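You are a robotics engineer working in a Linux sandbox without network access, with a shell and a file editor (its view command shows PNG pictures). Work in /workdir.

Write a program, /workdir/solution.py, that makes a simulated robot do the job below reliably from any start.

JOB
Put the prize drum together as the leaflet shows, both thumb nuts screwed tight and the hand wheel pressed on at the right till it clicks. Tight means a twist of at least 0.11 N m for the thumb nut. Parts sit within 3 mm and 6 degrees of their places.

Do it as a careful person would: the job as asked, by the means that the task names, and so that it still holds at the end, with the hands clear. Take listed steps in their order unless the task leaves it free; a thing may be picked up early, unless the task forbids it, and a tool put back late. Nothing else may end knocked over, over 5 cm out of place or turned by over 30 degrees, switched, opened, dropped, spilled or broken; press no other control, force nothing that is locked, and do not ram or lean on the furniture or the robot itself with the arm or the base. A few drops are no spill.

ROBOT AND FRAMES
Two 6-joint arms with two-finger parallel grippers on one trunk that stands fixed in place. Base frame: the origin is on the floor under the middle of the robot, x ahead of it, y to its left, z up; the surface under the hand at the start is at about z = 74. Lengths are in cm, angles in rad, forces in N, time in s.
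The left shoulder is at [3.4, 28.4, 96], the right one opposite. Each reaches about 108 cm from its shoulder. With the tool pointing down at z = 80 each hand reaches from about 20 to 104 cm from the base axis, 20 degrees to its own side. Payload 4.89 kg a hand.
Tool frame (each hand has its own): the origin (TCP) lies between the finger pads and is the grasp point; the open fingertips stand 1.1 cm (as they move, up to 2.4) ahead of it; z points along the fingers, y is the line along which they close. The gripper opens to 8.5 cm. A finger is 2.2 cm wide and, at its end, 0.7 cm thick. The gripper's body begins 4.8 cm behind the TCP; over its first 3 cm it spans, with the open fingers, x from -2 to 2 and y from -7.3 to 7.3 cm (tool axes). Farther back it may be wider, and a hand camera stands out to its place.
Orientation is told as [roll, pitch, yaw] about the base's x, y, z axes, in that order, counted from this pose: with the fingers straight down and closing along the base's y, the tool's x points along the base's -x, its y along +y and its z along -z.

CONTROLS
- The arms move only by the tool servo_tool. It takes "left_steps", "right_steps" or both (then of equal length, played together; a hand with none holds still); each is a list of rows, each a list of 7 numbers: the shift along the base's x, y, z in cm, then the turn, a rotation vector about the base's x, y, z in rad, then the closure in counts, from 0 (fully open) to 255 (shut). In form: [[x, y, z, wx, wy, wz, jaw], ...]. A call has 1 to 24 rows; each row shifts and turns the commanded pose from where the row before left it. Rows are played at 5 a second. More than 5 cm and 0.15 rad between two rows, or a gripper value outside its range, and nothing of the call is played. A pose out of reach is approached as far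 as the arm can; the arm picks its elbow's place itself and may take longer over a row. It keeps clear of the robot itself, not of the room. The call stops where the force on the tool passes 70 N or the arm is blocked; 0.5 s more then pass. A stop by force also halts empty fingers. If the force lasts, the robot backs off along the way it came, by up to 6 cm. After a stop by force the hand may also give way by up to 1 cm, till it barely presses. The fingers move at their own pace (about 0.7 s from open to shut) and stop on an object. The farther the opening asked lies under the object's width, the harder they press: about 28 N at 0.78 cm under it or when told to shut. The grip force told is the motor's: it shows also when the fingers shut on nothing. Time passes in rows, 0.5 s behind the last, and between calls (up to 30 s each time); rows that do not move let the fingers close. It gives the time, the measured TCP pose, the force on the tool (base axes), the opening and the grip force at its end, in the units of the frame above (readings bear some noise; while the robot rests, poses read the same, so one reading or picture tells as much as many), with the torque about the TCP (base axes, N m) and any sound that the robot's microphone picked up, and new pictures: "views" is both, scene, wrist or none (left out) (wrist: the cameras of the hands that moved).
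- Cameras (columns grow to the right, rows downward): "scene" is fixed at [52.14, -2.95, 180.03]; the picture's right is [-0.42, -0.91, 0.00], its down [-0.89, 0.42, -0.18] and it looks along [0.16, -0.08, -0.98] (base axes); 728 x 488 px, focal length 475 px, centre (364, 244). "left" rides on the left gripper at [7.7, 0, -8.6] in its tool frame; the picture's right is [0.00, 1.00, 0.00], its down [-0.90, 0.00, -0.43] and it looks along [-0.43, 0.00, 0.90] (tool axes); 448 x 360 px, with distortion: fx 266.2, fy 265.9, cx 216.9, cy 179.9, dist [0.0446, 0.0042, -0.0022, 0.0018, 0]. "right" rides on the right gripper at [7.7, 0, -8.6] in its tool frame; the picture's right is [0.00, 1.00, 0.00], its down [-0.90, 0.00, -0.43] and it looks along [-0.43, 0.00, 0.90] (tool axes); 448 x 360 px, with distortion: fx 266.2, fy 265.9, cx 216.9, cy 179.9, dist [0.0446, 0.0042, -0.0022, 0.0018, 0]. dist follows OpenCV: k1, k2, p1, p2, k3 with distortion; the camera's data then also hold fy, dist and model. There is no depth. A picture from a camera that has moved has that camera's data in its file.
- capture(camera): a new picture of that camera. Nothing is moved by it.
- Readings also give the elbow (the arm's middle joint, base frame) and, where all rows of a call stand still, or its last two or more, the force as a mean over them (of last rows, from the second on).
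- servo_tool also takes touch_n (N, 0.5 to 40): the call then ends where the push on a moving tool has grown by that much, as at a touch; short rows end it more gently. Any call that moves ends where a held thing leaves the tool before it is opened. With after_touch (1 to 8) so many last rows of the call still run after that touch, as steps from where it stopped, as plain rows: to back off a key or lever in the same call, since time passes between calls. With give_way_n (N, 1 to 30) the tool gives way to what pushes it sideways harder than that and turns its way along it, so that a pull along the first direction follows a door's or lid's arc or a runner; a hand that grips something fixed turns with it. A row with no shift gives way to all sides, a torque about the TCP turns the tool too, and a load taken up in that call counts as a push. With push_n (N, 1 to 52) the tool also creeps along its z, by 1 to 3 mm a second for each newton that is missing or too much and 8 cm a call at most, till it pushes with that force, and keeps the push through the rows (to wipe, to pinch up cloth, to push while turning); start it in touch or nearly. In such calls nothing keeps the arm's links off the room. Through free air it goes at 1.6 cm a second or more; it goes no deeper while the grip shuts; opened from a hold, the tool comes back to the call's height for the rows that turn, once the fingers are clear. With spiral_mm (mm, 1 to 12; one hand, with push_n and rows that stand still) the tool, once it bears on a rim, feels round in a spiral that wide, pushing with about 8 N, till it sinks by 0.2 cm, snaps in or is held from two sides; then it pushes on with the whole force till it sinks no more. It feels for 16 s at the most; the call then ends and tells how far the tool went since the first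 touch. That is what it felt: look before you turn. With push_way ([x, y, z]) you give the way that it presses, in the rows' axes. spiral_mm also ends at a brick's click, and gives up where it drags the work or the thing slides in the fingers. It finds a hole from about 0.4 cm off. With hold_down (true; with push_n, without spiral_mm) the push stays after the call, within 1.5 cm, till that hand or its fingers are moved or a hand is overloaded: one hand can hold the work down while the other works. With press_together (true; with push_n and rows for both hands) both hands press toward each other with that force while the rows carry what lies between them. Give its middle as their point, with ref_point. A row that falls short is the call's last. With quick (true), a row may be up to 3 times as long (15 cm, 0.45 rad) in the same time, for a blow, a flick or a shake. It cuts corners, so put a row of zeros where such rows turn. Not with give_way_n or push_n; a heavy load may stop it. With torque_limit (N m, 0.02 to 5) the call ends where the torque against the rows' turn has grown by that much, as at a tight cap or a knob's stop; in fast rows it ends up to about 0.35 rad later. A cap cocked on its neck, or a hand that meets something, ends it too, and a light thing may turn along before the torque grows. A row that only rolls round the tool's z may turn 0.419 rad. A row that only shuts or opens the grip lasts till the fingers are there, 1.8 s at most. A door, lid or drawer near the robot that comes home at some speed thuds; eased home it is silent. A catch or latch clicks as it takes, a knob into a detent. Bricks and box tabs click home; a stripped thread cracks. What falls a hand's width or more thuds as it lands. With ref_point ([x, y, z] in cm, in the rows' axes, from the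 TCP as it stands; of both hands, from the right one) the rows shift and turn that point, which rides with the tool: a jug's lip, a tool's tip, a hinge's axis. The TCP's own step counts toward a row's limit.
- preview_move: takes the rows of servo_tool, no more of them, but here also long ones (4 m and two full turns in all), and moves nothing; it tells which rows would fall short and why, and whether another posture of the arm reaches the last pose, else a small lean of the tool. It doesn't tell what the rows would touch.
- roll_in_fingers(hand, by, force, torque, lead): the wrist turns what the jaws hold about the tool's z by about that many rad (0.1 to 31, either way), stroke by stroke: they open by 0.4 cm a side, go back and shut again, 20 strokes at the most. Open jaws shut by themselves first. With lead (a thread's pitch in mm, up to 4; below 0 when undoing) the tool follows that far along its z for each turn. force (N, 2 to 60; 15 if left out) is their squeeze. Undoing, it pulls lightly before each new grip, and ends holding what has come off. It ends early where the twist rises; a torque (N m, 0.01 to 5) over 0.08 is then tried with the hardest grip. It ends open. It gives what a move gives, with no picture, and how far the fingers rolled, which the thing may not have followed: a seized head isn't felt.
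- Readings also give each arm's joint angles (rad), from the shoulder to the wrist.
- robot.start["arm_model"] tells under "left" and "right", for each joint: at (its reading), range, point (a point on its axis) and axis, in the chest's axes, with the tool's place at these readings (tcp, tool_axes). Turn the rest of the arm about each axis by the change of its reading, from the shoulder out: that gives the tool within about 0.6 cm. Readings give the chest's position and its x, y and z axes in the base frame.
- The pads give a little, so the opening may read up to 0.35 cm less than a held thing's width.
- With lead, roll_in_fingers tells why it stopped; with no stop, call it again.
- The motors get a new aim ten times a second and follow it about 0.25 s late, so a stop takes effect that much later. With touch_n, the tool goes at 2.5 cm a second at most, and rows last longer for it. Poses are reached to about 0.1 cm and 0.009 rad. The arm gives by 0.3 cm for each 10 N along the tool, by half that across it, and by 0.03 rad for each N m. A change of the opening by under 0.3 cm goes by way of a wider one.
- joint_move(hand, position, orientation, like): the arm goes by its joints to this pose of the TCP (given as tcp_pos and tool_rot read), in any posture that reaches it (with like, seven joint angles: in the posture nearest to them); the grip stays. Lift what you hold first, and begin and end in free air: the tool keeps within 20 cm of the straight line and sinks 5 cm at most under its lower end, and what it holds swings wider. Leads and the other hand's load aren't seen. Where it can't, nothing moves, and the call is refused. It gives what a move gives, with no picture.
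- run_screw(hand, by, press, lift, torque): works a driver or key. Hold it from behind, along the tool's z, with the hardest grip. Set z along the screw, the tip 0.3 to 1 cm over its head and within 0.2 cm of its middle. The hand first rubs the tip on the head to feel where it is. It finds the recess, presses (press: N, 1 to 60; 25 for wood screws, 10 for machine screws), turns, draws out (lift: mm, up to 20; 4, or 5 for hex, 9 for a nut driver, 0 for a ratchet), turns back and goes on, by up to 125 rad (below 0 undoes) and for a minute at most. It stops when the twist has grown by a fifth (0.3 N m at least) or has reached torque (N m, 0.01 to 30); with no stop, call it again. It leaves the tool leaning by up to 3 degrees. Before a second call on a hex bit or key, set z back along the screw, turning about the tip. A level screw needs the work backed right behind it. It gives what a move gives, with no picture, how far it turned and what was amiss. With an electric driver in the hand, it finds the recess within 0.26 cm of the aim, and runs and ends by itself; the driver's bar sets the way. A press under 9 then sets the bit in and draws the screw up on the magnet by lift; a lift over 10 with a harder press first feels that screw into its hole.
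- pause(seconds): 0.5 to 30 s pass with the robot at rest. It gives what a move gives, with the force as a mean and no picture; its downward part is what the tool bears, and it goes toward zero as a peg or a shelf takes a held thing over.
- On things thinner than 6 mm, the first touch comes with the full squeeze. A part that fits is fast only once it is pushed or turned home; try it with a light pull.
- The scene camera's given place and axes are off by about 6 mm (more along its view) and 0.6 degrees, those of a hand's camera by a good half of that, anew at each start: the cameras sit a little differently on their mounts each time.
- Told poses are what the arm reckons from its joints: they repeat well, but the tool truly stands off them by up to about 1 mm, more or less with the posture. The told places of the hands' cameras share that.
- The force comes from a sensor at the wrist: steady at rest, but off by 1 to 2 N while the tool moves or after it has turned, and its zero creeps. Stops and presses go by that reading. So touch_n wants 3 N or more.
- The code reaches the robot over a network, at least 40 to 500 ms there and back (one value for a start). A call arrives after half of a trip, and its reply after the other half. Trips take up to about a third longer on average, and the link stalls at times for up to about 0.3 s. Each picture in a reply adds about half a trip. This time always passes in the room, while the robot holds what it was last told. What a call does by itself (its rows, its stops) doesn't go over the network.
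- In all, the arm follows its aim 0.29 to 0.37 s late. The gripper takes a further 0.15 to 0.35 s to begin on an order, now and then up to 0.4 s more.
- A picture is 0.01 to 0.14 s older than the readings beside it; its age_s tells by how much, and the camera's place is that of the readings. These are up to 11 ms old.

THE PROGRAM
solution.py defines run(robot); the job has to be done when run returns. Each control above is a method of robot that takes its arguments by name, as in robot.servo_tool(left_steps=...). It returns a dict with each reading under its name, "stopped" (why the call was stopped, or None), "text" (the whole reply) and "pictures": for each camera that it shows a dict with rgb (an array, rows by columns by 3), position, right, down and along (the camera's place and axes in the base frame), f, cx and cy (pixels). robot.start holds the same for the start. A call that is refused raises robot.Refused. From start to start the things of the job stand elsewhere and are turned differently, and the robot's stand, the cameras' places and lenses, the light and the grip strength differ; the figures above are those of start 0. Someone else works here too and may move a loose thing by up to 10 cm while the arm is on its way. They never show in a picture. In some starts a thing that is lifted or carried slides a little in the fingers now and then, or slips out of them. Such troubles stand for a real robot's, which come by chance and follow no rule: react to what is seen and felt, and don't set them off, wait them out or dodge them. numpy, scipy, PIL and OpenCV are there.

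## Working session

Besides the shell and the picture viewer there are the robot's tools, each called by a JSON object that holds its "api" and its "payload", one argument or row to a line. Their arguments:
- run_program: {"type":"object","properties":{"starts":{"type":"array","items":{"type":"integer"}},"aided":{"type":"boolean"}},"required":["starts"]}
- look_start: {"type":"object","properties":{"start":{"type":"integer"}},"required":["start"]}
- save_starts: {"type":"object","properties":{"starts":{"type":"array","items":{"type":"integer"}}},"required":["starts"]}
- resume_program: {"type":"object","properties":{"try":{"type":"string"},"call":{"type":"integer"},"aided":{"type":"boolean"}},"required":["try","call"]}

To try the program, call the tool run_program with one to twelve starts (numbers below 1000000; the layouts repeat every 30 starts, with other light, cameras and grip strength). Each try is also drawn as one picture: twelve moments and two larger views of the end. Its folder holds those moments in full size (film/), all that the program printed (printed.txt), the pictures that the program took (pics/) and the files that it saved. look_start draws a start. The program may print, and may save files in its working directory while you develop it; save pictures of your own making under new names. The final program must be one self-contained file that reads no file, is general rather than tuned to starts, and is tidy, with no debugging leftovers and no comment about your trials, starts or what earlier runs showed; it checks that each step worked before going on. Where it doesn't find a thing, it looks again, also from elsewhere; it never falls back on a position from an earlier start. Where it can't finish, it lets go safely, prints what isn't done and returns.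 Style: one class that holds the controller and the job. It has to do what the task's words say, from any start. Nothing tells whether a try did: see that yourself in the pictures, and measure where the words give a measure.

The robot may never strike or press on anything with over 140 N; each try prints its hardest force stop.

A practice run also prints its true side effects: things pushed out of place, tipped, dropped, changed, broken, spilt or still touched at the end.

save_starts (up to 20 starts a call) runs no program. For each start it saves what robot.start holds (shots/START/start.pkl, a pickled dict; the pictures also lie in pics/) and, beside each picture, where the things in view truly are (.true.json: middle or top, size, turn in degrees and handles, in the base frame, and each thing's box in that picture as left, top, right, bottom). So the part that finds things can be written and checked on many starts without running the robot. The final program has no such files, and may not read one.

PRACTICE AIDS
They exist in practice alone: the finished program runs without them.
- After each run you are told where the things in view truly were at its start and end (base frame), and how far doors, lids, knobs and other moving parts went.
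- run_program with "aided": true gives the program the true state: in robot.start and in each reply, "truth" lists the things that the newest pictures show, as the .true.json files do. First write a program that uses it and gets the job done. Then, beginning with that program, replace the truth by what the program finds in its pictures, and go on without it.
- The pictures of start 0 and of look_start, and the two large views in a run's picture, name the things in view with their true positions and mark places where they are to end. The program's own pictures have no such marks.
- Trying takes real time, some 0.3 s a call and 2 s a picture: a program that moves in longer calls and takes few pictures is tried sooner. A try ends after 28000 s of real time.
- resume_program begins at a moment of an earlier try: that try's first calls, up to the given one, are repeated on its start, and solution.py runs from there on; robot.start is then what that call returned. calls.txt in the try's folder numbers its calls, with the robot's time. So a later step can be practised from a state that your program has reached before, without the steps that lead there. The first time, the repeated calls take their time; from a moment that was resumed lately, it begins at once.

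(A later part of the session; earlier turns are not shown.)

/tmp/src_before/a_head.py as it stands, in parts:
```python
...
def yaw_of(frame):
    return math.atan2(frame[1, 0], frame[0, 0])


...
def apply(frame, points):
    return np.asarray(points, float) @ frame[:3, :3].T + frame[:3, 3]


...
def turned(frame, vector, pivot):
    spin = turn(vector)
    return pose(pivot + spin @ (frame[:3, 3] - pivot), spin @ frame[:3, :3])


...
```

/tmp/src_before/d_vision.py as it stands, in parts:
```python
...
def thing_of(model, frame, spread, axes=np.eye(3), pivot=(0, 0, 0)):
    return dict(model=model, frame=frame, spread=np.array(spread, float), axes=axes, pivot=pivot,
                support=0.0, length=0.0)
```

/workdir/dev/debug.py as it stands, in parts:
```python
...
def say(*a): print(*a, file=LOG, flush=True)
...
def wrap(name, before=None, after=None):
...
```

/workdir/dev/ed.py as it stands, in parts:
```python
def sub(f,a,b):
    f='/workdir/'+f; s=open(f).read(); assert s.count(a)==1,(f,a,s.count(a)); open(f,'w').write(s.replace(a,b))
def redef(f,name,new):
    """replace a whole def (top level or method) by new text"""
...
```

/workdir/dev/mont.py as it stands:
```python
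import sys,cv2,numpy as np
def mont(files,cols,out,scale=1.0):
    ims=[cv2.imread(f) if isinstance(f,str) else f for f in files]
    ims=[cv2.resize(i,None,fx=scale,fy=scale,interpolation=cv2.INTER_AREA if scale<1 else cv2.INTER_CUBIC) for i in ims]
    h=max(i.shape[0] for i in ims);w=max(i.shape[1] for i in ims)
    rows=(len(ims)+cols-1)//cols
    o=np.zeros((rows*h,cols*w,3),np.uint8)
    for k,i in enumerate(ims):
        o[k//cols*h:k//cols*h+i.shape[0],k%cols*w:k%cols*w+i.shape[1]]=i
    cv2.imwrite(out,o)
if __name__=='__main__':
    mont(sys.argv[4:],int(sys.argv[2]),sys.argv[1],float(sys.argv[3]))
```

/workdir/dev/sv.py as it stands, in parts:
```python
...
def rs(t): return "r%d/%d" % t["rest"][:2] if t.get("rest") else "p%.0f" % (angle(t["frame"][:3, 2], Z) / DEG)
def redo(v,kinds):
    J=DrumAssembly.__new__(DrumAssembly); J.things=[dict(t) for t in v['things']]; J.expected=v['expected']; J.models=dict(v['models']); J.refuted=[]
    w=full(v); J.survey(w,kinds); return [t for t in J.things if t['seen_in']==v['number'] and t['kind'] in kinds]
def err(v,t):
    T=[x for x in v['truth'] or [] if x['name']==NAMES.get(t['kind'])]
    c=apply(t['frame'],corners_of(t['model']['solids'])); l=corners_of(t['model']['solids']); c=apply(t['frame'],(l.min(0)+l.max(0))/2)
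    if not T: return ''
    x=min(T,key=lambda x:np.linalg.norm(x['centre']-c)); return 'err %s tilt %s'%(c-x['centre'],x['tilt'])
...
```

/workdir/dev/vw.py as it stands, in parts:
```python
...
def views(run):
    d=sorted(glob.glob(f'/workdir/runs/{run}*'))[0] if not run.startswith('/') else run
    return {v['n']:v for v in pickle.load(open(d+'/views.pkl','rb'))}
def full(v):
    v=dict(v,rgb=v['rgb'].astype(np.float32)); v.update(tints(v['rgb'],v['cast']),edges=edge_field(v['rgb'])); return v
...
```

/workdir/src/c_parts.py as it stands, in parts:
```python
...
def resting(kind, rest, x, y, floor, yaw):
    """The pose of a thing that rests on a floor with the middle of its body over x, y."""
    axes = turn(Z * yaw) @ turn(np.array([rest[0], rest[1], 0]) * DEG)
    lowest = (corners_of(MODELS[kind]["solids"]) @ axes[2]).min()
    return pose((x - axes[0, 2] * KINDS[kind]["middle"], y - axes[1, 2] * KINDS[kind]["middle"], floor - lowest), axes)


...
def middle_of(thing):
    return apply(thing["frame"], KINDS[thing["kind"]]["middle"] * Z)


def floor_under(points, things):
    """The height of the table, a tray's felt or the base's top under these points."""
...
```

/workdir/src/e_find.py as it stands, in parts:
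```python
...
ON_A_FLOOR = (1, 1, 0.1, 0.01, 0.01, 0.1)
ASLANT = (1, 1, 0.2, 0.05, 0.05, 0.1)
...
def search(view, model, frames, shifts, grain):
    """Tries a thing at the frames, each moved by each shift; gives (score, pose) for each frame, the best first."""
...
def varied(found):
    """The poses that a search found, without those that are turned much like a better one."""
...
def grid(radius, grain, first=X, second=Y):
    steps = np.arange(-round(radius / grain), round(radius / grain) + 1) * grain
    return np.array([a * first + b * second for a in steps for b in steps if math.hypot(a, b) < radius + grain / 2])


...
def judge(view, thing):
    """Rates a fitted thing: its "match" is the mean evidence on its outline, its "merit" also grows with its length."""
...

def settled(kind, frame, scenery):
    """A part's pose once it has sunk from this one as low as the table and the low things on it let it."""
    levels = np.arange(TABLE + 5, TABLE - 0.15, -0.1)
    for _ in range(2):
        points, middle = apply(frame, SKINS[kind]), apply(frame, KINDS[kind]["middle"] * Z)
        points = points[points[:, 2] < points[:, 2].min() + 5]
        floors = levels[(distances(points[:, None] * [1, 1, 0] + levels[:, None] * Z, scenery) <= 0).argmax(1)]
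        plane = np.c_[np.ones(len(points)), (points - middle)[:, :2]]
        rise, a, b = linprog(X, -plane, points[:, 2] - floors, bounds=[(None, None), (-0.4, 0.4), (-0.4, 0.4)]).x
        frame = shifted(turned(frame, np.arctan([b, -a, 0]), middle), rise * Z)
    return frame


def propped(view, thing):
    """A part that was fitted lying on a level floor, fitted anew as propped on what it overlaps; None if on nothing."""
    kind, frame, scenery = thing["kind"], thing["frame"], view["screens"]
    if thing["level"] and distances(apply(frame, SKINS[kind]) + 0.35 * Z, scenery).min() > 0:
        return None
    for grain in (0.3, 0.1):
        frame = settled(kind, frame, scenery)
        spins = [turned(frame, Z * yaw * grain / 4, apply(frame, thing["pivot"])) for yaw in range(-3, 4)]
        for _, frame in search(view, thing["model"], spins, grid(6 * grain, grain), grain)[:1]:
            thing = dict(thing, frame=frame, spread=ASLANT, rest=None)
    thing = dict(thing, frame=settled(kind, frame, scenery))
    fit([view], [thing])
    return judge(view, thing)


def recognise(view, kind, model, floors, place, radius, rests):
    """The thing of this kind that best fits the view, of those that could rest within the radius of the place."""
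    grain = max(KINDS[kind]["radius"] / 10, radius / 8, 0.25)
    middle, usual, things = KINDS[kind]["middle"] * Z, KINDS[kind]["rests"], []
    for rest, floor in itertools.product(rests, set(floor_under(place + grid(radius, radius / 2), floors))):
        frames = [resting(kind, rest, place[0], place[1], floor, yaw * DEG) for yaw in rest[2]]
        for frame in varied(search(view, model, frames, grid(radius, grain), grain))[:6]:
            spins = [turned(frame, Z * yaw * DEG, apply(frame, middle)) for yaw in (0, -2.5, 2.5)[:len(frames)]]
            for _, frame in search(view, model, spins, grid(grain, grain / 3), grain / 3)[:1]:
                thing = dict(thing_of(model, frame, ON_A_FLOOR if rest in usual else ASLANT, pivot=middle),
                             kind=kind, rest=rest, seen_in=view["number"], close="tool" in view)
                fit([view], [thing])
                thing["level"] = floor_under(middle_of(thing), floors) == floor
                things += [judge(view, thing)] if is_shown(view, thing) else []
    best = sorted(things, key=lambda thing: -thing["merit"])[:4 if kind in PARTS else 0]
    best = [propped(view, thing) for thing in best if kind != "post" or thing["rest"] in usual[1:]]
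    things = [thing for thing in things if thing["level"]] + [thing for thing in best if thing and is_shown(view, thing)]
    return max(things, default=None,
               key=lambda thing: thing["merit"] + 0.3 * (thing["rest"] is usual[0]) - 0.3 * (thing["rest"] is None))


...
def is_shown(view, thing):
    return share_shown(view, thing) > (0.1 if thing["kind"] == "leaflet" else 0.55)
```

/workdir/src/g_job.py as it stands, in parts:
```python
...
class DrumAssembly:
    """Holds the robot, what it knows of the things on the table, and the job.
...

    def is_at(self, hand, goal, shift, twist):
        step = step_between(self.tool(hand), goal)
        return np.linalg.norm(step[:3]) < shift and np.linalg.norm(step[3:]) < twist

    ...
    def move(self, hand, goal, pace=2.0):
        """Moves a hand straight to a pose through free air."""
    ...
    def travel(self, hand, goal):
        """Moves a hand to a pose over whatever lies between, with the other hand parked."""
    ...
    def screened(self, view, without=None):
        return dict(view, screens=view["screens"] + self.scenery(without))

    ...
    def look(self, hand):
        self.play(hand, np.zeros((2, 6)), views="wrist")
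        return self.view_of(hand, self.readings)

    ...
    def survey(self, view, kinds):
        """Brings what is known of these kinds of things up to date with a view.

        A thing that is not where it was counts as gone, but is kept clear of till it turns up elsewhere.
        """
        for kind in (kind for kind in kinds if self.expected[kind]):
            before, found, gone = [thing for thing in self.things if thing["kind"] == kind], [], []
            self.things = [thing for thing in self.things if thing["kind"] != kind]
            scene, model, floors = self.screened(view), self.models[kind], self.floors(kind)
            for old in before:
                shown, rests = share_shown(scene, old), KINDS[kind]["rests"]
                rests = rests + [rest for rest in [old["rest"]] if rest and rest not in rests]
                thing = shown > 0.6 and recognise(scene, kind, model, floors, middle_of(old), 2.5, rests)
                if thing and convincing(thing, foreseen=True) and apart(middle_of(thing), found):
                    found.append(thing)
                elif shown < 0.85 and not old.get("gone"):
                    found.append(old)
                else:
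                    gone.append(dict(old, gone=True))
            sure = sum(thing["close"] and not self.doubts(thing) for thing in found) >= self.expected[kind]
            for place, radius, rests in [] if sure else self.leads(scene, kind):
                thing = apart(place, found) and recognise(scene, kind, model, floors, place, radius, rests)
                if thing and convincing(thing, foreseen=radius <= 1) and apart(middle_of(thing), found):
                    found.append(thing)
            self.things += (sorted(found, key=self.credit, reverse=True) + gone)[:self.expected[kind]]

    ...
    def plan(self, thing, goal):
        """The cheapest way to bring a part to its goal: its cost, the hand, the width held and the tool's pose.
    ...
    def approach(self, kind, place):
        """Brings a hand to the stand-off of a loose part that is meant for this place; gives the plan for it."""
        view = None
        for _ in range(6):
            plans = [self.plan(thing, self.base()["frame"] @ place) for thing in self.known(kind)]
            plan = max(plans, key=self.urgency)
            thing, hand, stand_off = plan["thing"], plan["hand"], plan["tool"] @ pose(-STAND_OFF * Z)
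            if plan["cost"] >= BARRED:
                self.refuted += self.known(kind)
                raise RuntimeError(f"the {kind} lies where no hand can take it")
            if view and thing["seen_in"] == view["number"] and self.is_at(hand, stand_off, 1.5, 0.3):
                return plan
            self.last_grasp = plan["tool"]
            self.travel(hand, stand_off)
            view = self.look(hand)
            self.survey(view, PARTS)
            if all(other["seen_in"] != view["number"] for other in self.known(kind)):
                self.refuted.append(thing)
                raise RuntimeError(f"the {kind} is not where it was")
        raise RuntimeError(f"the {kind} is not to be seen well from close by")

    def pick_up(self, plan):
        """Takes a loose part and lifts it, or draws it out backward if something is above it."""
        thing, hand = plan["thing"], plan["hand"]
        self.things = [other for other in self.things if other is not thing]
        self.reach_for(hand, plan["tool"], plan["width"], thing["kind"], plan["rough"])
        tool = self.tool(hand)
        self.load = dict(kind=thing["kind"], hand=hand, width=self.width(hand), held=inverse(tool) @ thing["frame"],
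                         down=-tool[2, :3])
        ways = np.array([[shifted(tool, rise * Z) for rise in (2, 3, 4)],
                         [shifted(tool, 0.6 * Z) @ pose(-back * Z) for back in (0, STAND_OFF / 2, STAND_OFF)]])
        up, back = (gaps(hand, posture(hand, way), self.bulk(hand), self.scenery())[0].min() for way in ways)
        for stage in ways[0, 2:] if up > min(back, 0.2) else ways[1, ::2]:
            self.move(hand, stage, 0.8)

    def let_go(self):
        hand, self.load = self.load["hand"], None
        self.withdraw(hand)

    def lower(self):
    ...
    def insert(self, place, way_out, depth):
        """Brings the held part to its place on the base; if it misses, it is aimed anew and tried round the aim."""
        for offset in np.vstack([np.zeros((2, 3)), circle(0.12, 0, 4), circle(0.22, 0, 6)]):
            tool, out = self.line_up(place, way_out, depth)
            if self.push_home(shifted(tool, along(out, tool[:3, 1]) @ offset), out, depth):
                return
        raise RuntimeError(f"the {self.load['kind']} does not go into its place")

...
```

```bash
cd /workdir && cat dev/debug.py dev/ed.py dev/lg.sh dev/vw.py dev/sv.py dev/regr.py dev/drop.py; ls runs | tail -40; ls dev
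```

```text
# ======================= development hooks (never in the final file)
import pickle, time, traceback
np.set_printoptions(suppress=True, precision=2, linewidth=200)
LOG = open("log.txt", "w"); VIEWS = []; NC = [0]; SETBACKS = [0]; MAXCALLS = 700; MAXSET = 4
def say(*a): print(*a, file=LOG, flush=True)
def vec(v, n=2): return "(" + " ".join("%.*f" % (n, x) for x in v) + ")"
def fr(f): return vec(f[:3, 3]) + "z" + vec(f[:3, 2]) + "y%.0f" % (yaw_of(f) / DEG)
def rs(t): return "r%d/%d" % t["rest"][:2] if t.get("rest") else "p%.0f" % (angle(t["frame"][:3, 2], Z) / DEG)
def wrap(name, before=None, after=None):
    old = getattr(DrumAssembly, name)
    def new(self, *a, **k):
        if before: before(self, *a, **k)
        try: r = old(self, *a, **k)
        except (RuntimeError, LookupError) as e:
            if not getattr(e, "told", 0): say("!!", name, "c%d" % NC[0], e); e.told = 1
            SETBACKS[0] += name == "attempt"
            raise
        if after: after(self, r, *a, **k)
        return r
    setattr(DrumAssembly, name, new)
class Tap:
    def __init__(s, r): s.r = r; s.start = r.start; s.Refused = r.Refused
    def __getattr__(s, n):
        def f(**k):
            if NC[0] > MAXCALLS or SETBACKS[0] > MAXSET: raise KeyboardInterrupt
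            r = getattr(s.r, n)(**k); NC[0] += 1
            if n == "capture": return r
            ex = [l[:150].replace("the force on the tool changed by as much as was asked", "touch").split("; the commanded")[0] for l in r["text"].split("\n") if not l.startswith(("t:", "left_", "right_", "chest", "left joints", "right joints", "taken", "picture", "left:", "right:"))]
            h = "left" if "left_steps" in k or k.get("hand") == "left" else "right"
            if ex or "touch_n" in k or "push_n" in k:
                say("    c%d" % NC[0], h[0], k.get("touch_n", ""), vec(r[h + "_tcp_pos"]), "F" + vec(r[h + "_contact_force"], 1), "w", r[h + "_gripper_width"], "; ".join(ex))
            return r
        return f
def after_view(s, v, camera, reply):
    v["n"] = len(VIEWS) + 1
    VIEWS.append(dict({k: v[k] for k in ("camera", "focal", "centre", "dist", "screens", "tool", "n", "number") if k in v}, rgb=v["rgb"].astype(np.uint8), name=camera, cast=s.casts[camera],
                      things=[dict(t) for t in s.things], load=s.load and dict(s.load), truth=reply.get("truth"), expected=dict(s.expected), models=dict(s.models)))
    say("view", v["n"], camera, "c%d" % NC[0], "t%.0f" % s.readings["t"], fr(v["tool"]) if "tool" in v else "", "mount" + vec(s.mounts[camera][:3, 3]) + "w%.2f" % s.width(camera) if camera in HANDS and s.width(camera) > 8.4 else "")
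wrap("view_of", after=after_view)
def after_survey(s, r, v, kinds):
    say("   things", "; ".join("%s%s %s y%.0f m%.2f s%.2f" % (t["kind"], vec(middle_of(t), 1), rs(t), yaw_of(t["frame"]) / DEG, t["match"], t["support"]) for t in s.things if t.get("seen_in") == v["number"]),
        "| missing", [k for k in KINDS if len(s.known(k)) < s.expected[k]])
    VIEWS[-1].setdefault("fits", []).extend((t["model"], t["frame"]) for t in s.things if t.get("seen_in") == v["number"])
wrap("survey", after=after_survey)
wrap("plan", after=lambda s, p, *a: say("  plan", p["thing"]["kind"], "%.1f" % p["cost"], p["hand"], p["width"], fr(p["tool"]), ("spot " + fr(p["spot"]["frame"])) if p["spot"] else "ROUGH" if p["rough"] else ""))
wrap("lay_aside", before=lambda s: say("  lay aside"))
wrap("mount", before=lambda s, kind, *a: say("=== mount", kind, "c%d" % NC[0], "t%.0f" % s.readings["t"], "cpu %.0f" % time.process_time()))
wrap("push_home", after=lambda s, r, tool, out, depth: say("  push", s.load["kind"], r, fr(tool), "err", vec((s.tool(s.load["hand"]) - tool)[:3, 3])))
wrap("is_caught", after=lambda s, r, *a: say("  caught", r))
wrap("sits", after=lambda s, r, *a: say("  sits", a[1], r))
for n in ("call", "move", "travel", "pick_up", "insert", "line_up", "attempt", "reach_for", "measure_load", "measure_base", "tighten", "placing_pose", "approach", "comb"): wrap(n)
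_refind = refind
def refind(view, thing, *a):
    r = _refind(view, thing, *a)
    d = step_between(thing["frame"], r["frame"]); d[:3] = apply(r["frame"] - thing["frame"], thing["pivot"])
    import sys
    say("   refind", sys._getframe(1).f_code.co_name[-4:], fr(r["frame"]), "moved", vec(d[:3] @ thing["axes"]), vec(d[3:] @ thing["axes"] / DEG, 1), "m%.2f s%.2f L%.0f" % (r["match"], r["support"], r["length"]))
    VIEWS[-1].setdefault("fits", []).append((r["model"], r["frame"], view["screens"])); VIEWS[-1].setdefault("refinds", []).append((sys._getframe(1).f_code.co_name, thing, a, view["screens"], r))
    return r
_convincing = convincing
def convincing(r, foreseen):
    ok = _convincing(r, foreseen)
    if not ok and (foreseen or r["match"] > 0.7): say("     rejected", "foreseen" if foreseen else "", r["kind"], vec(middle_of(r), 1), "%s m%.2f s%.2f" % (rs(r), r["match"], r["support"]))
    return ok
_run = run
def run(robot):
    try: _run(Tap(robot))
    except KeyboardInterrupt: print("CUT OFF by the dev hook")
    except Exception as e: say(traceback.format_exc()); print("CRASH", repr(e)[:200])
    finally:
        say("end cpu %.0f" % time.process_time()); pickle.dump(VIEWS, open("views.pkl", "wb"))
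def sub(f,a,b):
    f='/workdir/'+f; s=open(f).read(); assert s.count(a)==1,(f,a,s.count(a)); open(f,'w').write(s.replace(a,b))
def redef(f,name,new):
    """replace a whole def (top level or method) by new text"""
    import re
    f='/workdir/'+f; s=open(f).read()
    m=re.search(r'^( *)def %s\('%name,s,re.M); assert m,name
    ind=len(m.group(1)); L=s[m.start():].split('\n'); k=1
    while k<len(L) and (not L[k].strip() or len(L[k])-len(L[k].lstrip())>ind): k+=1
    while not L[k-1].strip(): k-=1
    end=m.start()+len('\n'.join(L[:k]))
    open(f,'w').write(s[:m.start()]+new.strip('\n')+s[end:])
#!/bin/bash
# lg.sh run pattern-for-things [from] [to]
f=$(ls -d /workdir/runs/$1*)/log.txt
sed -n "${3:-1},${4:-\$}p" $f | python3 -c "
import sys,re
for l in sys.stdin:
    l=l.rstrip()
    if l.startswith('   things'):
        a,b=l[10:].split('|'); l='   things '+'; '.join(x.strip() for x in a.split(';') if re.search('$2',x))+' |'+b.replace(\"'\",'')
    if l.startswith('view'): l=re.sub(r'z\(.*?\)|mount.*','',l)
    print(l[:200])
"
import sys,glob,pickle
sys.path.insert(0,'/workdir/dev')
from mont import mont
exec(''.join(open(f).read() for f in sorted(glob.glob('/workdir/src/[a-g]_*.py'))))
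np.set_printoptions(suppress=True,linewidth=200,precision=2)
def views(run):
    d=sorted(glob.glob(f'/workdir/runs/{run}*'))[0] if not run.startswith('/') else run
    return {v['n']:v for v in pickle.load(open(d+'/views.pkl','rb'))}
def full(v):
    v=dict(v,rgb=v['rgb'].astype(np.float32)); v.update(tints(v['rgb'],v['cast']),edges=edge_field(v['rgb'])); return v
def draw(view,items,scale=2,crop=None,gain=1.2):
    im=cv2.resize(np.clip(view['rgb'][:,:,::-1].astype(np.float32)*gain,0,255).astype(np.uint8),None,fx=scale,fy=scale,interpolation=cv2.INTER_CUBIC)
    P=[np.zeros((0,2))]
    for model,frame,*scr in items:
        l=outline(dict(view,screens=scr[0]) if scr else view,model,frame); P.append(l['pixels'])
        for p in l['pixels']: cv2.circle(im,tuple(int(x) for x in ((p+0.5)*scale-0.5)*16),12,(255,255,0),-1,cv2.LINE_AA,4)
    P=np.vstack(P)
    if crop and len(P):
        a=np.maximum(P.min(0)-crop,0)*scale; b=(P.max(0)+crop)*scale
        im=im[int(a[1]):int(b[1]),int(a[0]):int(b[0])]
    cv2.putText(im,str(view['n']),(5,20),0,0.7,(0,255,255),2)
    return im
if __name__=='__main__':
    V=views(sys.argv[1]); ns=[int(a) for a in sys.argv[2].split(',')]; sc=float(sys.argv[3]) if sys.argv[3:] else 1.5
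    mont([draw(V[n],V[n].get('fits',[]),sc) for n in ns],2 if len(ns)<=4 else 3,'/workdir/v/m.png',1)
    for n in ns:
        if V[n]['load'] and V[n]['truth']:
            k=V[n]['load']['kind']; tl=V[n]['tool']
            t=min((t for t in V[n]['truth'] if k in t['name'] and 'tray' not in t['name']),key=lambda t:np.linalg.norm(t['centre']-tl[:3,3]))
            print(n,'in hand',apply(inverse(tl),t['centre']),'tilt',t['tilt'],'foot',t['foot_top_z'])
# sv.py RUN views kinds : redo the survey of these views, compare with the truth
import sys; sys.path.insert(0,'/workdir/dev')
from vw import *
import time
NAMES=dict(post='drum post',drum='prize drum',dish='catch dish',wheel='hand wheel',nut='thumb nut')
def rs(t): return "r%d/%d" % t["rest"][:2] if t.get("rest") else "p%.0f" % (angle(t["frame"][:3, 2], Z) / DEG)
def redo(v,kinds):
    J=DrumAssembly.__new__(DrumAssembly); J.things=[dict(t) for t in v['things']]; J.expected=v['expected']; J.models=dict(v['models']); J.refuted=[]
    w=full(v); J.survey(w,kinds); return [t for t in J.things if t['seen_in']==v['number'] and t['kind'] in kinds]
def err(v,t):
    T=[x for x in v['truth'] or [] if x['name']==NAMES.get(t['kind'])]
    c=apply(t['frame'],corners_of(t['model']['solids'])); l=corners_of(t['model']['solids']); c=apply(t['frame'],(l.min(0)+l.max(0))/2)
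    if not T: return ''
    x=min(T,key=lambda x:np.linalg.norm(x['centre']-c)); return 'err %s tilt %s'%(c-x['centre'],x['tilt'])
if __name__=='__main__':
    V=views(sys.argv[1]); kinds=sys.argv[3].split(','); ims=[]
    for n in map(int,sys.argv[2].split(',')):
        t0=time.time(); F=redo(V[n],kinds)
        print(n,V[n]['name'],'%.0fs'%(time.time()-t0),'; '.join('%s %s %s m%.2f s%.2f %s'%(t['kind'],middle_of(t).round(1),rs(t),t['match'],t['support'],err(V[n],t)) for t in F))
        ims.append(draw(V[n],[(t['model'],t['frame']) for t in F],1.3))
    mont(ims[:9],3 if len(ims)>4 else 2,'/workdir/v/m.png',1)
# regression of the survey on saved views of normal runs: phantoms, wrong rests
import sys; sys.path.insert(0,'/workdir/dev')
from sv import *
part=int(sys.argv[1]); runs=[r[:-10] for r in sorted(glob.glob('/workdir/runs/0*/views.pkl')) if any(k in r for k in sys.argv[2:])][part::2]
for d in runs:
    V=views(d); out=[]; t0=time.time()
    for n in [n for n,v in V.items() if v['name']=='scene' or v.get('tool') is not None and v['tool'][2,3]>99 and not v['load']][2:7]:
        v=V[n]
        if 'models' not in v or not v['truth']: continue
        v['things']=[dict(t,rest=t.get('rest')) for t in v['things']]
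        if v['name']=='scene':
            if len(v['things'])<3: 
                nx=V[n+1]['things']; v['things']=[t for t in nx if t['kind'] not in PARTS]
        for t in redo(v,['post','nut']):
            T=[x for x in v['truth'] if x['name']==NAMES[t['kind']]]
            x=min(T,key=lambda x:np.linalg.norm(x['centre']-middle_of(t)),default=None)
            e=np.linalg.norm(x['centre']-middle_of(t)) if x else 99; tilt=angle(t['frame'][:3,2],Z)/DEG
            if e>2.2 or abs(tilt-x['tilt'])>5: out.append('v%d %s %s %s %s m%.2f s%.2f e%.1f'%(n,v['name'],t['kind'],middle_of(t).round(1),rs(t),t['match'],t['support'],e))
    print(d[-12:],'%.0fs'%(time.time()-t0),out,flush=True)


# practice only: lets go of parts in mid-carry, to exercise the recovery
MAXCALLS = 1500; MAXSET = 99
_follow, _work, _init = DrumAssembly.follow, DrumAssembly.work, DrumAssembly.__init__
def init(s, robot):
    _init(s, robot); s.rng = np.random.default_rng(int(robot.start["pictures"]["scene"]["rgb"].sum()) + SALT)
    s.drops = sorted(s.rng.choice(7, NDROP, replace=False, p=np.array(WEIGHTS) / sum(WEIGHTS))); s.armed = False
def work(s, step):
    k = [x[0] for x in STEPS].index(step[0])
    if k > s.drops[-1]: raise KeyboardInterrupt
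    global MAXSET
    s.armed = k in s.drops; SETBACKS[0] = 0; MAXSET = 4
    _work(s, step)
    if k in s.drops: print("recovered", step[1], "after", SETBACKS[0])
def follow(s, hand, path, pace, **o):
    if s.armed and s.load and pace == 4.0 and len(path) > 4:
        s.armed = False; n = int(len(path) * s.rng.uniform(*WHERE))
        P = [s.tool(hand), *path]; rows = []
        for i, (a, b) in enumerate(zip(P, P[1:][:n + 3])):
            st = step_between(a, b); c = math.ceil(max(np.linalg.norm(st[:3]) / pace, np.linalg.norm(st[3:]) / 0.14, 1e-9))
            rows += [[*map(float, st / c), 255 if i < n - 2 else 0]] * c
        s.jaws[hand] = 0; say("DROP", s.load["kind"], fr(P[n]))
        s.load = None
        for i in range(0, len(rows), 24): s.call("servo_tool", **{hand + "_steps": rows[i:i + 24]})
        s.play(hand, np.zeros((3, 6))); raise RuntimeError("let go on purpose")
    return _follow(s, hand, path, pace, **o)
DrumAssembly.follow, DrumAssembly.work, DrumAssembly.__init__ = follow, work, init
_take = DrumAssembly.take_stock
def take(s):
    _take(s)
    T = [v for v in VIEWS if v["name"] == "scene"][-1]["truth"] or []
    say("   truth", "; ".join("%s%s t%d" % (t["name"].split()[-1], vec(t["centre"], 1), t["tilt"]) for t in T if "tray" not in t["name"] and "leaflet" not in t["name"]))
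DrumAssembly.take_stock = take
022_start108
022_start110
022_start111
022_start112
022_start113
022_start114
022_start115
022_start116
022_start117
022_start118
022_start119
023_start118
024_start118
025_start120
025_start121
025_start122
025_start123
025_start124
025_start125
025_start126
025_start127
025_start128
025_start129
025_start130
025_start131
026_start132
026_start133
026_start134
026_start135
026_start136
026_start137
026_start138
026_start140
027_start141
027_start142
027_start143
027_start144
027_start145
027_start146
028_start146
acc.py
acc2.py
bias.py
cal.py
col.py
data.py
debug.py
dims.py
drop.py
e1.py
e2.py
e3.py
e4.py
e5.py
e6.py
e7.py
e8.py
ed.py
lay.py
ld.py
lf.py
lg.sh
lib0.py
mont.py
mounts.pkl
nutdir.py
p1.py
p2.py
p3.py
rect.py
regr.py
resume.py
rf.py
sol_018.py
sv.py
t1.py
t2.py
t3.py
t4.py
t5.py
t6.py
t7.py
t8.py
t9.py
vw.py
wp.py
wt.py
z1.py
```

```bash
cd /workdir && cat > dev/yaw.py <<'EOF'
# yaw error of standing posts in the views taken just before a pick-up
import sys; sys.path.insert(0,'/workdir/dev')
from sv import *
part=int(sys.argv[1]); runs=[r[:-10] for r in sorted(glob.glob('/workdir/runs/0*/views.pkl')) if any(k in r for k in sys.argv[2:])][part::2]
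for d in runs:
    V=views(d); out=[]; t0=time.time()
    for n,v in V.items():
        nx=V.get(n+1)
        if v['load'] or not nx or not nx['load'] or nx['load']['kind']!='post' or not v['truth'] or 'models' not in v: continue
        v['things']=[dict(t,rest=t.get('rest')) for t in v['things']]
        F=redo(v,['post'])
        if not F: out.append('v%d none'%n); continue
        t=min(F,key=lambda t:np.linalg.norm(middle_of(t)-v['tool'][:3,3]))
        T=[x for x in v['truth'] if x['name']=='drum post']
        x=min(T,key=lambda x:np.linalg.norm(x['centre']-middle_of(t)))
        if x['tilt']>5: continue
        e=(yaw_of(t['frame'])/DEG-x['turn']+45)%90-45
        out.append('v%d %.1f m%.2f s%.2f e%.2f'%(n,e,t['match'],t['support'],np.linalg.norm((x['centre']-middle_of(t))[:2])))
    print(d[-12:],'%.0fs'%(time.time()-t0),out,flush=True)
EOF
python - <<'EOF'
import sys; sys.path.insert(0,'/workdir/dev')
from vw import *
V=views('027_start146')
for n,v in V.items():
    if v['truth']: print(n, v['truth'][0]); break
EOF
```

```text
1 {'name': 'drum base', 'centre': [73.7, -17.4, 75.4], 'size': [20.0, 17.0, 2.8], 'yaw': -85.0, 'tilt': 0, 'foot_top_z': [74.0, 76.8]}
```

```bash
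cd /workdir && sed -i "s/x\['turn'\]/x['yaw']/" dev/yaw.py && python - <<'EOF'
import sys; sys.path.insert(0,'/workdir/dev')
from ed import *
sub('src/e_find.py','''def recognise(view''','''def polished(view, thing):
    """A fitted thing, fitted again for as long as that makes it better."""
    for _ in range(3):
        trial = dict(thing)
        fit([view], [trial])
        if judge(view, trial)["merit"] < thing["merit"] + 0.05:
            break
        thing = trial
    return thing


def recognise(view''')
sub('src/e_find.py','''    best = sorted(things, key=lambda thing: -thing["merit"])[:4 if kind in PARTS else 0]
    best = [propped(view, thing) for thing in best if kind != "post" or thing["rest"] in usual[1:]]
    things = [thing for thing in things if thing["level"]] + [thing for thing in best if thing and is_shown(view, thing)]
    return max(things, default=None,
''','''    things.sort(key=lambda thing: -thing["merit"])
    things[:4] = [polished(view, thing) for thing in things[:4]]
    aslant = [propped(view, thing) for thing in things[:4]
              if kind in PARTS and (kind != "post" or thing["rest"] in usual[1:])]
    things = [thing for thing in things if thing["level"]] + [thing for thing in aslant if thing]
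    return max((thing for thing in things if is_shown(view, thing)), default=None,
''')
sub('src/e_find.py','''    fit([view], [thing])
    return judge(view, thing)


def polished''','''    fit([view], [thing])
    return polished(view, judge(view, thing))


def polished''')
EOF
(python dev/yaw.py 0 022_ 025_ 026_ 027_ > /tmp/y0 2>&1 &  python dev/yaw.py 1 022_ 025_ 026_ 027_ > /tmp/y1 2>&1; wait); cat /tmp/y0 /tmp/y1
```

```text
022_start105 17s ['v11 -0.3 m0.85 s0.86 e0.09', 'v18 -0.1 m0.65 s0.85 e0.05']
022_start110 3s ['v11 0.3 m0.85 s0.86 e0.06', 'v14 0.2 m0.68 s0.88 e0.11']
022_start112 5s ['v11 0.2 m0.60 s0.79 e0.02', 'v14 -0.2 m0.75 s0.79 e0.11']
022_start114 4s ['v11 0.5 m0.58 s0.74 e0.05', 'v14 -0.8 m1.03 s0.89 e0.18']
022_start116 4s ['v11 -0.1 m0.69 s0.73 e0.01', 'v14 0.0 m1.01 s0.89 e0.14']
022_start118 4s ['v11 -1.7 m0.65 s0.86 e0.11', 'v14 -0.8 m0.78 s0.82 e0.02']
025_start120 4s ['v34 0.2 m0.56 s0.84 e0.07', 'v37 0.1 m0.71 s0.79 e0.09']
025_start122 5s ['v11 -1.2 m0.69 s0.82 e0.12', 'v14 0.6 m1.00 s0.85 e0.09']
025_start124 5s ['v11 0.4 m0.68 s0.84 e0.07', 'v14 -0.4 m0.84 s0.80 e0.10']
025_start126 6s ['v12 -0.4 m0.87 s0.89 e0.11', 'v17 -0.4 m0.52 s0.75 e0.20', 'v35 -0.1 m1.01 s0.72 e0.17']
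025_start128 4s ['v11 -0.2 m0.70 s0.83 e0.07', 'v14 0.3 m0.83 s0.85 e0.04']
025_start130 0s []
026_start132 3s ['v32 -0.4 m0.92 s0.85 e0.06', 'v35 -0.0 m0.89 s0.92 e0.08']
026_start134 5s ['v17 0.6 m0.65 s0.90 e0.17', 'v20 -0.4 m0.84 s0.90 e0.07']
026_start136 3s ['v17 0.2 m1.04 s0.78 e0.09', 'v26 -1.1 m1.04 s0.80 e0.08']
026_start138 5s ['v23 -0.7 m1.09 s0.95 e0.16']
027_start141 4s ['v23 0.2 m0.78 s0.71 e0.05']
027_start143 3s ['v17 -0.4 m0.81 s0.83 e0.04', 'v20 0.4 m1.03 s0.83 e0.08']
027_start145 20s ['v17 -0.5 m1.00 s0.87 e0.12', 'v27 -0.1 m0.83 s0.92 e0.11']
022_start108 4s ['v11 -0.1 m0.64 s0.83 e0.15', 'v14 -0.4 m1.03 s0.92 e0.12']
022_start111 4s ['v11 -0.3 m0.84 s0.89 e0.15', 'v14 0.3 m0.79 s0.84 e0.07']
022_start113 21s ['v12 0.9 m0.93 s0.86 e0.23', 'v16 0.5 m0.83 s0.70 e0.17']
022_start115 5s ['v11 -1.2 m0.65 s0.87 e0.07', 'v14 -0.3 m1.01 s0.90 e0.10']
022_start117 4s ['v11 -1.0 m0.67 s0.89 e0.10', 'v14 -0.5 m0.77 s0.85 e0.06']
022_start119 5s ['v34 -0.5 m1.05 s0.84 e0.03', 'v37 -0.3 m1.08 s0.81 e0.07']
025_start121 4s ['v18 -0.6 m0.87 s0.83 e0.06', 'v21 -0.8 m0.85 s0.84 e0.10']
025_start123 4s ['v11 -0.2 m0.80 s0.93 e0.02', 'v14 -0.0 m0.94 s0.94 e0.03']
025_start125 4s ['v12 -0.2 m0.71 s0.87 e0.08', 'v15 0.0 m0.86 s0.82 e0.10']
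025_start127 4s ['v11 0.1 m0.79 s0.89 e0.12', 'v14 0.6 m0.93 s0.84 e0.17']
025_start129 4s ['v17 -0.9 m0.66 s0.84 e0.09', 'v20 -0.9 m0.97 s0.87 e0.16']
025_start131 5s ['v12 1.1 m0.82 s0.77 e0.10', 'v15 1.4 m0.57 s0.75 e0.20']
026_start133 15s ['v23 -0.5 m0.97 s0.88 e0.10']
026_start135 4s ['v17 -0.1 m0.93 s0.86 e0.03', 'v20 -0.3 m0.59 s0.82 e0.02']
026_start137 4s ['v21 -2.9 m0.67 s0.80 e0.07', 'v24 -1.4 m0.78 s0.76 e0.01']
026_start140 18s ['v17 0.5 m0.84 s0.71 e0.08']
027_start142 6s []
027_start144 2s ['v17 -0.1 m0.81 s0.78 e0.05']
027_start146 1s ['v17 0.5 m0.84 s0.84 e0.05']
```

```bash
cd /workdir && python - <<'EOF'
import sys; sys.path.insert(0,'/workdir/dev')
from ed import *
sub('src/g_job.py','''        view = None
        for _ in range(6):
            plans''','''        view = None
        for count in range(6):
            plans''')
sub('src/g_job.py','''            if view and thing["seen_in"] == view["number"] and self.is_at(hand, stand_off, 1.5, 0.3):
                return plan
            self.last_grasp = plan["tool"]
            self.travel(hand, stand_off)
            view = self.look(hand)
''','''            just_seen = view and thing["seen_in"] == view["number"]
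            if just_seen and self.is_at(hand, stand_off, 1.5, 0.3):
                return plan
            self.last_grasp = plan["tool"]
            self.travel(hand, stand_off)
            if just_seen and count > 2:
                return plan
            view = self.look(hand)
''')
sub('src/g_job.py','''    def is_at(self, hand''','''    def borne(self, hand):
        return -self.readings[hand + "_contact_force"][2]

    def is_at(self, hand''')
sub('src/g_job.py','''        thing, hand = plan["thing"], plan["hand"]
        self.things = [other''','''        thing, hand, unladen = plan["thing"], plan["hand"], self.borne(plan["hand"])
        self.things = [other''')
sub('src/g_job.py','''            self.move(hand, stage, 0.8)
''','''            self.move(hand, stage, 0.8)
        if thing["kind"] == "post" and self.borne(hand) > unladen + 2.2:
            self.move(hand, tool, 0.4)
            self.let_go()
            raise RuntimeError("the post sticks in its hole")
''')
sub('dev/debug.py','''wrap("lay_aside"''','''wrap("pick_up", before=lambda s, p: setattr(s, "_f0", s.borne(p["hand"])), after=lambda s, r, p: say("  lifted", p["thing"]["kind"], "%.2f" % (s.borne(p["hand"]) - s._f0)))
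wrap("lay_aside"''')
EOF
grep -n "DROP\|view\|!!\|rejected\|truth" runs/027_start143/log.txt | tail -50 | cut -c1-220
```

```text
152:view 44 left c296 t711 (80.32 16.31 101.25)z(-0.00 0.00 -1.00)y165 mount(7.94 0.30 -8.23)w8.52
154:view 45 left c301 t720 (80.27 36.17 101.18)z(-0.00 0.00 -1.00)y165 mount(7.94 0.30 -8.23)w8.52
157:view 46 right c311 t742 (93.46 -16.62 89.04)z(0.20 0.21 -0.96)y-108 mount(7.43 0.49 -7.72)w8.52
158:     rejected foreseen drum (95.1 -14.3 78.8) p89 m0.65 s0.30
159:     rejected  drum (95.0 -14.3 79.0) p88 m0.71 s0.38
161:!! approach c311 the drum is not where it was
162:view 47 scene c315 t762  
164:view 48 right c320 t781 (76.33 -47.19 101.48)z(-0.19 0.19 -0.96)y135 mount(7.43 0.49 -7.72)w8.52
166:view 49 right c325 t791 (82.49 -19.72 101.53)z(-0.00 0.26 -0.97)y90 mount(7.43 0.49 -7.72)w8.52
168:view 50 right c330 t810 (73.96 9.72 101.57)z(0.06 0.25 -0.97)y75 mount(7.43 0.49 -7.72)w8.52
170:   truth base(82.1 -17.8 75.4) t0; post(85.7 -24.3 80.9) t0; post(84.4 -10.8 80.9) t0; drum(96.7 -14.9 79.4) t78; dish(76.9 -18.4 77.3) t0; nut(88.4 15.4 74.9) t0; nut(70.1 19.8 75.7) t0; wheel(61.0 -50.8 75.4) t0
171:view 51 right c335 t821 (84.22 -20.37 102.71)z(0.07 0.24 -0.97)y75 mount(7.43 0.49 -7.72)w8.52
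174:     rejected foreseen drum (84.5 -17.4 85.3) p90 m0.08 s0.16
177:view 52 right c340 t831 (85.27 -20.33 103.99)z(0.23 0.13 -0.97)y-150 mount(7.43 0.49 -7.72)w8.52
179:view 53 right c345 t851 (57.27 -59.45 101.50)z(-0.25 -0.07 -0.97)y-165 mount(7.43 0.49 -7.72)w8.52
181:view 54 right c350 t860 (57.18 -34.47 101.44)z(-0.25 -0.07 -0.97)y-165 mount(7.43 0.49 -7.72)w8.52
183:view 55 right c354 t869 (57.19 -9.40 101.53)z(-0.25 -0.07 -0.97)y-165 mount(7.43 0.49 -7.72)w8.52
185:view 56 left c362 t885 (57.31 15.01 101.53)z(-0.26 0.00 -0.97)y-180 mount(7.94 0.30 -8.23)w8.52
187:view 57 left c367 t892 (57.32 35.06 101.49)z(-0.26 -0.00 -0.96)y179 mount(7.94 0.30 -8.23)w8.52
189:view 58 right c374 t906 (80.15 -59.95 101.29)z(-0.01 0.00 -1.00)y180 mount(7.43 0.49 -7.72)w8.52
191:view 59 right c379 t913 (80.07 -35.03 101.24)z(-0.01 0.00 -1.00)y180 mount(7.43 0.49 -7.72)w8.52
193:view 60 right c384 t928 (84.39 -12.19 101.52)z(0.07 0.25 -0.97)y75 mount(7.43 0.49 -7.72)w8.52
195:view 61 left c393 t952 (80.09 14.98 101.21)z(0.00 -0.00 -1.00)y180 mount(7.94 0.30 -8.23)w8.52
197:view 62 left c395 t957 (80.11 35.01 101.18)z(0.00 0.00 -1.00)y180 mount(7.94 0.30 -8.23)w8.52
200:view 63 right c405 t979 (93.39 -16.65 88.96)z(0.18 0.23 -0.96)y-108 mount(7.43 0.49 -7.72)w8.52
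201:     rejected foreseen drum (95.0 -14.3 79.0) p88 m0.69 s0.37
203:!! approach c405 the drum is not where it was
204:view 64 scene c411 t1001  
206:view 65 right c416 t1019 (76.35 -47.25 101.42)z(-0.18 0.19 -0.97)y135 mount(7.43 0.49 -7.72)w8.52
208:view 66 right c421 t1029 (82.52 -19.65 101.52)z(-0.00 0.26 -0.97)y90 mount(7.43 0.49 -7.72)w8.52
210:view 67 right c426 t1045 (73.96 9.81 101.54)z(0.07 0.25 -0.97)y75 mount(7.43 0.49 -7.72)w8.52
212:   truth base(82.1 -17.8 75.4) t0; post(85.7 -24.3 80.9) t0; post(84.4 -10.8 80.9) t0; drum(96.7 -14.9 79.4) t78; dish(76.9 -18.4 77.3) t0; nut(88.4 15.4 74.9) t0; nut(70.1 19.8 75.7) t0; wheel(61.0 -50.8 75.4) t0
213:view 68 right c431 t1056 (84.22 -20.52 102.77)z(0.07 0.26 -0.96)y75 mount(7.43 0.49 -7.72)w8.52
216:     rejected foreseen drum (84.6 -17.4 85.2) p90 m0.07 s0.14
219:view 69 right c436 t1066 (85.18 -20.32 104.01)z(0.22 0.13 -0.97)y-150 mount(7.43 0.49 -7.72)w8.52
220:     rejected foreseen drum (95.3 -14.5 78.9) p87 m0.79 s0.52
222:view 70 right c441 t1087 (57.17 -59.43 101.57)z(-0.25 -0.06 -0.97)y-165 mount(7.43 0.49 -7.72)w8.52
224:view 71 right c446 t1096 (57.20 -34.39 101.52)z(-0.25 -0.07 -0.97)y-165 mount(7.43 0.49 -7.72)w8.52
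226:view 72 right c451 t1105 (57.24 -9.43 101.52)z(-0.25 -0.07 -0.97)y-165 mount(7.43 0.49 -7.72)w8.52
228:view 73 left c460 t1122 (57.27 15.00 101.44)z(-0.26 0.00 -0.96)y-180 mount(7.94 0.30 -8.23)w8.52
230:view 74 left c465 t1130 (57.28 35.01 101.51)z(-0.26 0.00 -0.97)y180 mount(7.94 0.30 -8.23)w8.52
232:view 75 right c474 t1145 (80.05 -60.00 101.13)z(-0.00 -0.00 -1.00)y180 mount(7.43 0.49 -7.72)w8.52
234:view 76 right c479 t1153 (80.04 -34.98 101.18)z(-0.01 0.00 -1.00)y180 mount(7.43 0.49 -7.72)w8.52
236:view 77 right c484 t1167 (84.36 -12.24 101.53)z(0.07 0.25 -0.97)y75 mount(7.43 0.49 -7.72)w8.52
238:view 78 left c490 t1188 (80.10 14.99 101.21)z(-0.00 -0.00 -1.00)y-180 mount(7.94 0.30 -8.23)w8.52
240:view 79 left c493 t1194 (80.07 35.00 101.22)z(0.00 0.00 -1.00)y180 mount(7.94 0.30 -8.23)w8.52
243:view 80 right c502 t1215 (92.72 -19.04 87.97)z(0.26 0.45 -0.86)y75 mount(7.43 0.49 -7.72)w8.52
246:view 81 right c508 t1236 (93.25 -16.67 89.05)z(0.19 0.21 -0.96)y-107 mount(7.43 0.49 -7.72)w8.52
247:     rejected foreseen drum (95.1 -14.3 78.8) p89 m0.64 s0.34
249:!! approach c508 the drum is not where it was
```

```bash
cd /workdir && python dev/sv.py 027_start143 46,49,60,80 drum
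```

```text
46 right 12s 
49 right 4s drum [ 95.5 -14.5  79.2] p78 m1.16 s0.71 err [-0.11  0.06  0.01] tilt 78
60 right 4s drum [ 95.5 -14.5  79.2] p78 m1.16 s0.78 err [-0.13  0.09  0.  ] tilt 78
80 right 5s drum [ 95.5 -14.5  79.3] p83 m1.06 s0.54 err [-0.18  0.08  0.02] tilt 78
```

View /workdir/v/m.png

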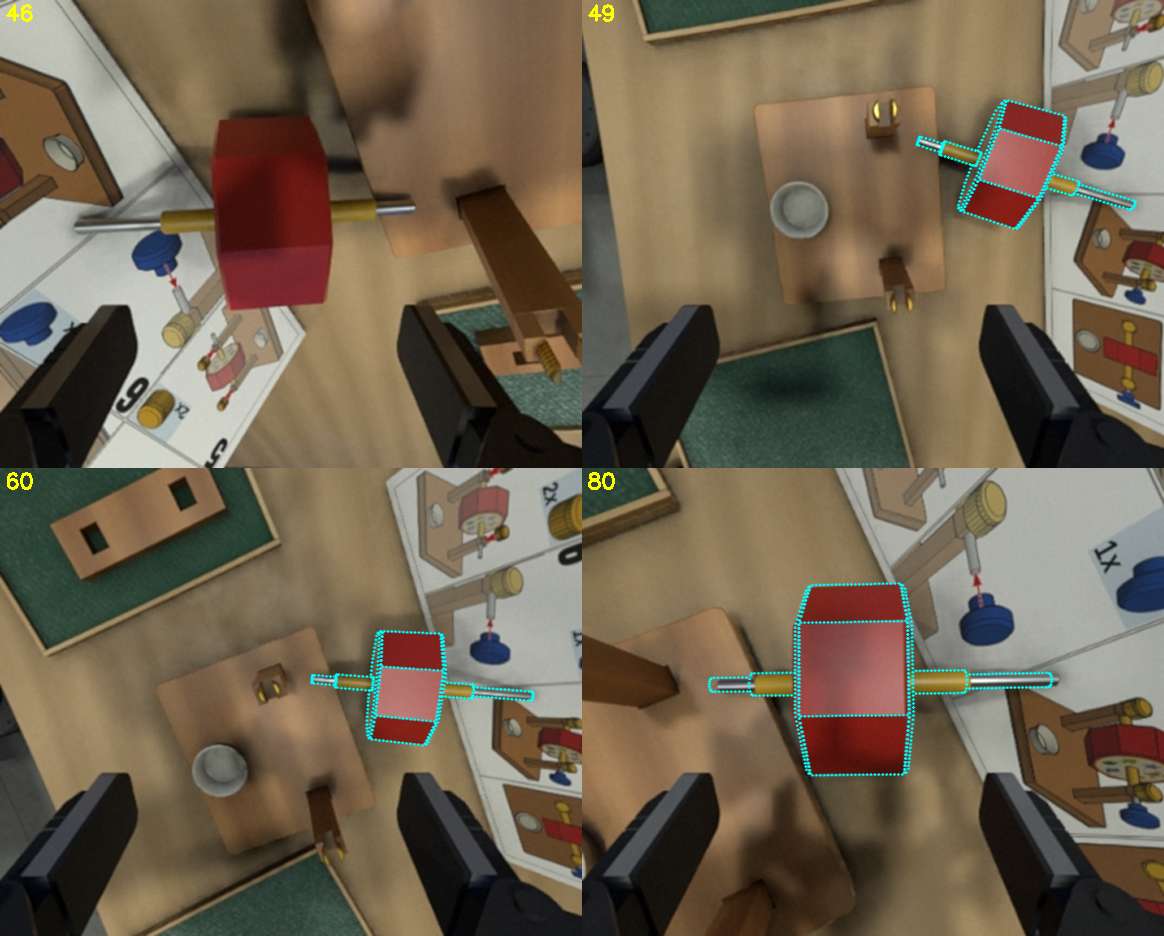

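```bash
cd /workdir && cat > /tmp/t.py <<'EOF'
import sys; sys.path.insert(0,'/workdir/dev')
from sv import *
V=views('027_start143')
d=redo(V[49],['drum'])[0]
for n in (46,63,81,80):
    v=V[n]; v['things']=[t for t in v['things'] if t['kind']!='drum']+[d]
    F=redo(v,['drum']); print(n,['%s %s m%.2f s%.2f %s'%(middle_of(t).round(1),rs(t),t['match'],t['support'],err(v,t)) for t in F])
    J=DrumAssembly.__new__(DrumAssembly); J.things=[t for t in v['things'] if t['kind']!='drum']
    w=J.screened(full(v)); t=dict(d); fit([w],[t]); t=polished(w,judge(w,t)); print('   own','%s %s m%.2f s%.2f %s'%(middle_of(t).round(1),rs(t),t['match'],t['support'],err(v,t)))
EOF
python /tmp/t.py
```

```text
46 []
   own [ 95.6 -14.5  79.2] p77 m1.02 s0.64 err [-0.02 -0.02  0.07] tilt 78
63 []
   own [ 95.6 -14.5  79.2] p77 m1.02 s0.64 err [-0.02 -0.01  0.07] tilt 78
81 []
   own [ 95.7 -14.6  79.2] p78 m1.27 s0.72 err [ 0.01 -0.02  0.04] tilt 78
80 ['[ 95.6 -14.5  79.2] p101 m1.20 s0.74 err [-2.15  0.74 -0.41] tilt 78']
   own [ 95.6 -14.5  79.2] p79 m1.24 s0.73 err [-0.05  0.03  0.04] tilt 78
```

```bash
cd /workdir && python - <<'EOF'
import sys; sys.path.insert(0,'/workdir/dev')
from ed import *
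s=open('/workdir/src/e_find.py').read()
a=s.index('def polished'); b=s.index('def recognise')
s=s[:a]+s[b:]
s=s.replace('def settled(','''def polished(view, thing):
    """A thing fitted to the view, and fitted again for as long as that makes it better."""
    best = None
    for _ in range(4):
        trial = dict(best or thing)
        fit([view], [trial])
        judge(view, trial)
        if best and trial["merit"] < best["merit"] + 0.05:
            break
        best = trial
    return best


def settled(''')
open('/workdir/src/e_find.py','w').write(s)
sub('src/e_find.py','''    thing = dict(thing, frame=settled(kind, frame, scenery))
    fit([view], [thing])
    return polished(view, judge(view, thing))
''','''    return polished(view, dict(thing, frame=settled(kind, frame, scenery)))
''')
redef('src/e_find.py','recognise','''
def recognise(view, kind, model, floors, place, radius, rests, former=None):
    """The thing of this kind that best fits the view, of those that could rest within the radius of the place.

    A former find that was propped on something is also tried as it lay.
    """
    grain = max(KINDS[kind]["radius"] / 10, radius / 8, 0.25)
    middle, usual, things = KINDS[kind]["middle"] * Z, KINDS[kind]["rests"], []
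    for rest, floor in itertools.product(rests, set(floor_under(place + grid(radius, radius / 2), floors))):
        frames = [resting(kind, rest, place[0], place[1], floor, yaw * DEG) for yaw in rest[2]]
        for frame in varied(search(view, model, frames, grid(radius, grain), grain))[:6]:
            spins = [turned(frame, Z * yaw * DEG, apply(frame, middle)) for yaw in (0, -2.5, 2.5)[:len(frames)]]
            for _, frame in search(view, model, spins, grid(grain, grain / 3), grain / 3)[:1]:
                thing = thing_of(model, frame, ON_A_FLOOR if rest in usual else ASLANT, pivot=middle)
                fit([view], [thing])
                thing.update(kind=kind, rest=rest, level=floor_under(apply(thing["frame"], middle), floors) == floor)
                things += [judge(view, thing)] if is_shown(view, thing) else []
    things.sort(key=lambda thing: -thing["merit"])
    things[:4] = [polished(view, thing) for thing in things[:4]]
    aslant = [propped(view, thing) for thing in things[:4]
              if kind in PARTS and (kind != "post" or thing["rest"] in usual[1:])]
    aslant += [polished(view, former)] if former and former["rest"] is None else []
    things = [thing for thing in things if thing["level"]] + [thing for thing in aslant if thing]
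    best = max((thing for thing in things if is_shown(view, thing)), default=None,
               key=lambda thing: thing["merit"] + 0.3 * (thing["rest"] is usual[0]) - 0.3 * (thing["rest"] is None))
    return best and dict(best, seen_in=view["number"], close="tool" in view, gone=False)
''')
sub('src/g_job.py','middle_of(old), 2.5, rests)','middle_of(old), 2.5, rests, old)')
EOF
python /tmp/t.py | grep -v own; (python dev/yaw.py 0 022_ 025_ 026_ 027_ > /tmp/y0b 2>&1 &  python dev/yaw.py 1 022_ 025_ 026_ 027_ > /tmp/y1b 2>&1; wait); cat /tmp/y0b /tmp/y1b | python -c "
import sys,re,numpy as np
t=sys.stdin.read(); e=np.array([float(x) for x in re.findall(r'v\d+ (-?[\d.]+) m',t)]); print(len(e),np.sort(np.abs(e))[-8:], t.count('none'))"
```

```text
46 ['[ 95.7 -14.5  79.2] p77 m1.01 s0.64 err [-0.02 -0.02  0.07] tilt 78']
63 ['[ 95.6 -14.5  79.2] p77 m1.01 s0.65 err [-0.02 -0.    0.05] tilt 78']
81 ['[ 95.7 -14.6  79.2] p78 m1.27 s0.72 err [ 0.   -0.02  0.04] tilt 78']
80 ['[ 95.6 -14.5  79.2] p79 m1.24 s0.77 err [-0.06  0.04  0.04] tilt 78']
67 [0.9 0.9 1.  1.2 1.3 1.4 1.7 3. ] 0
```

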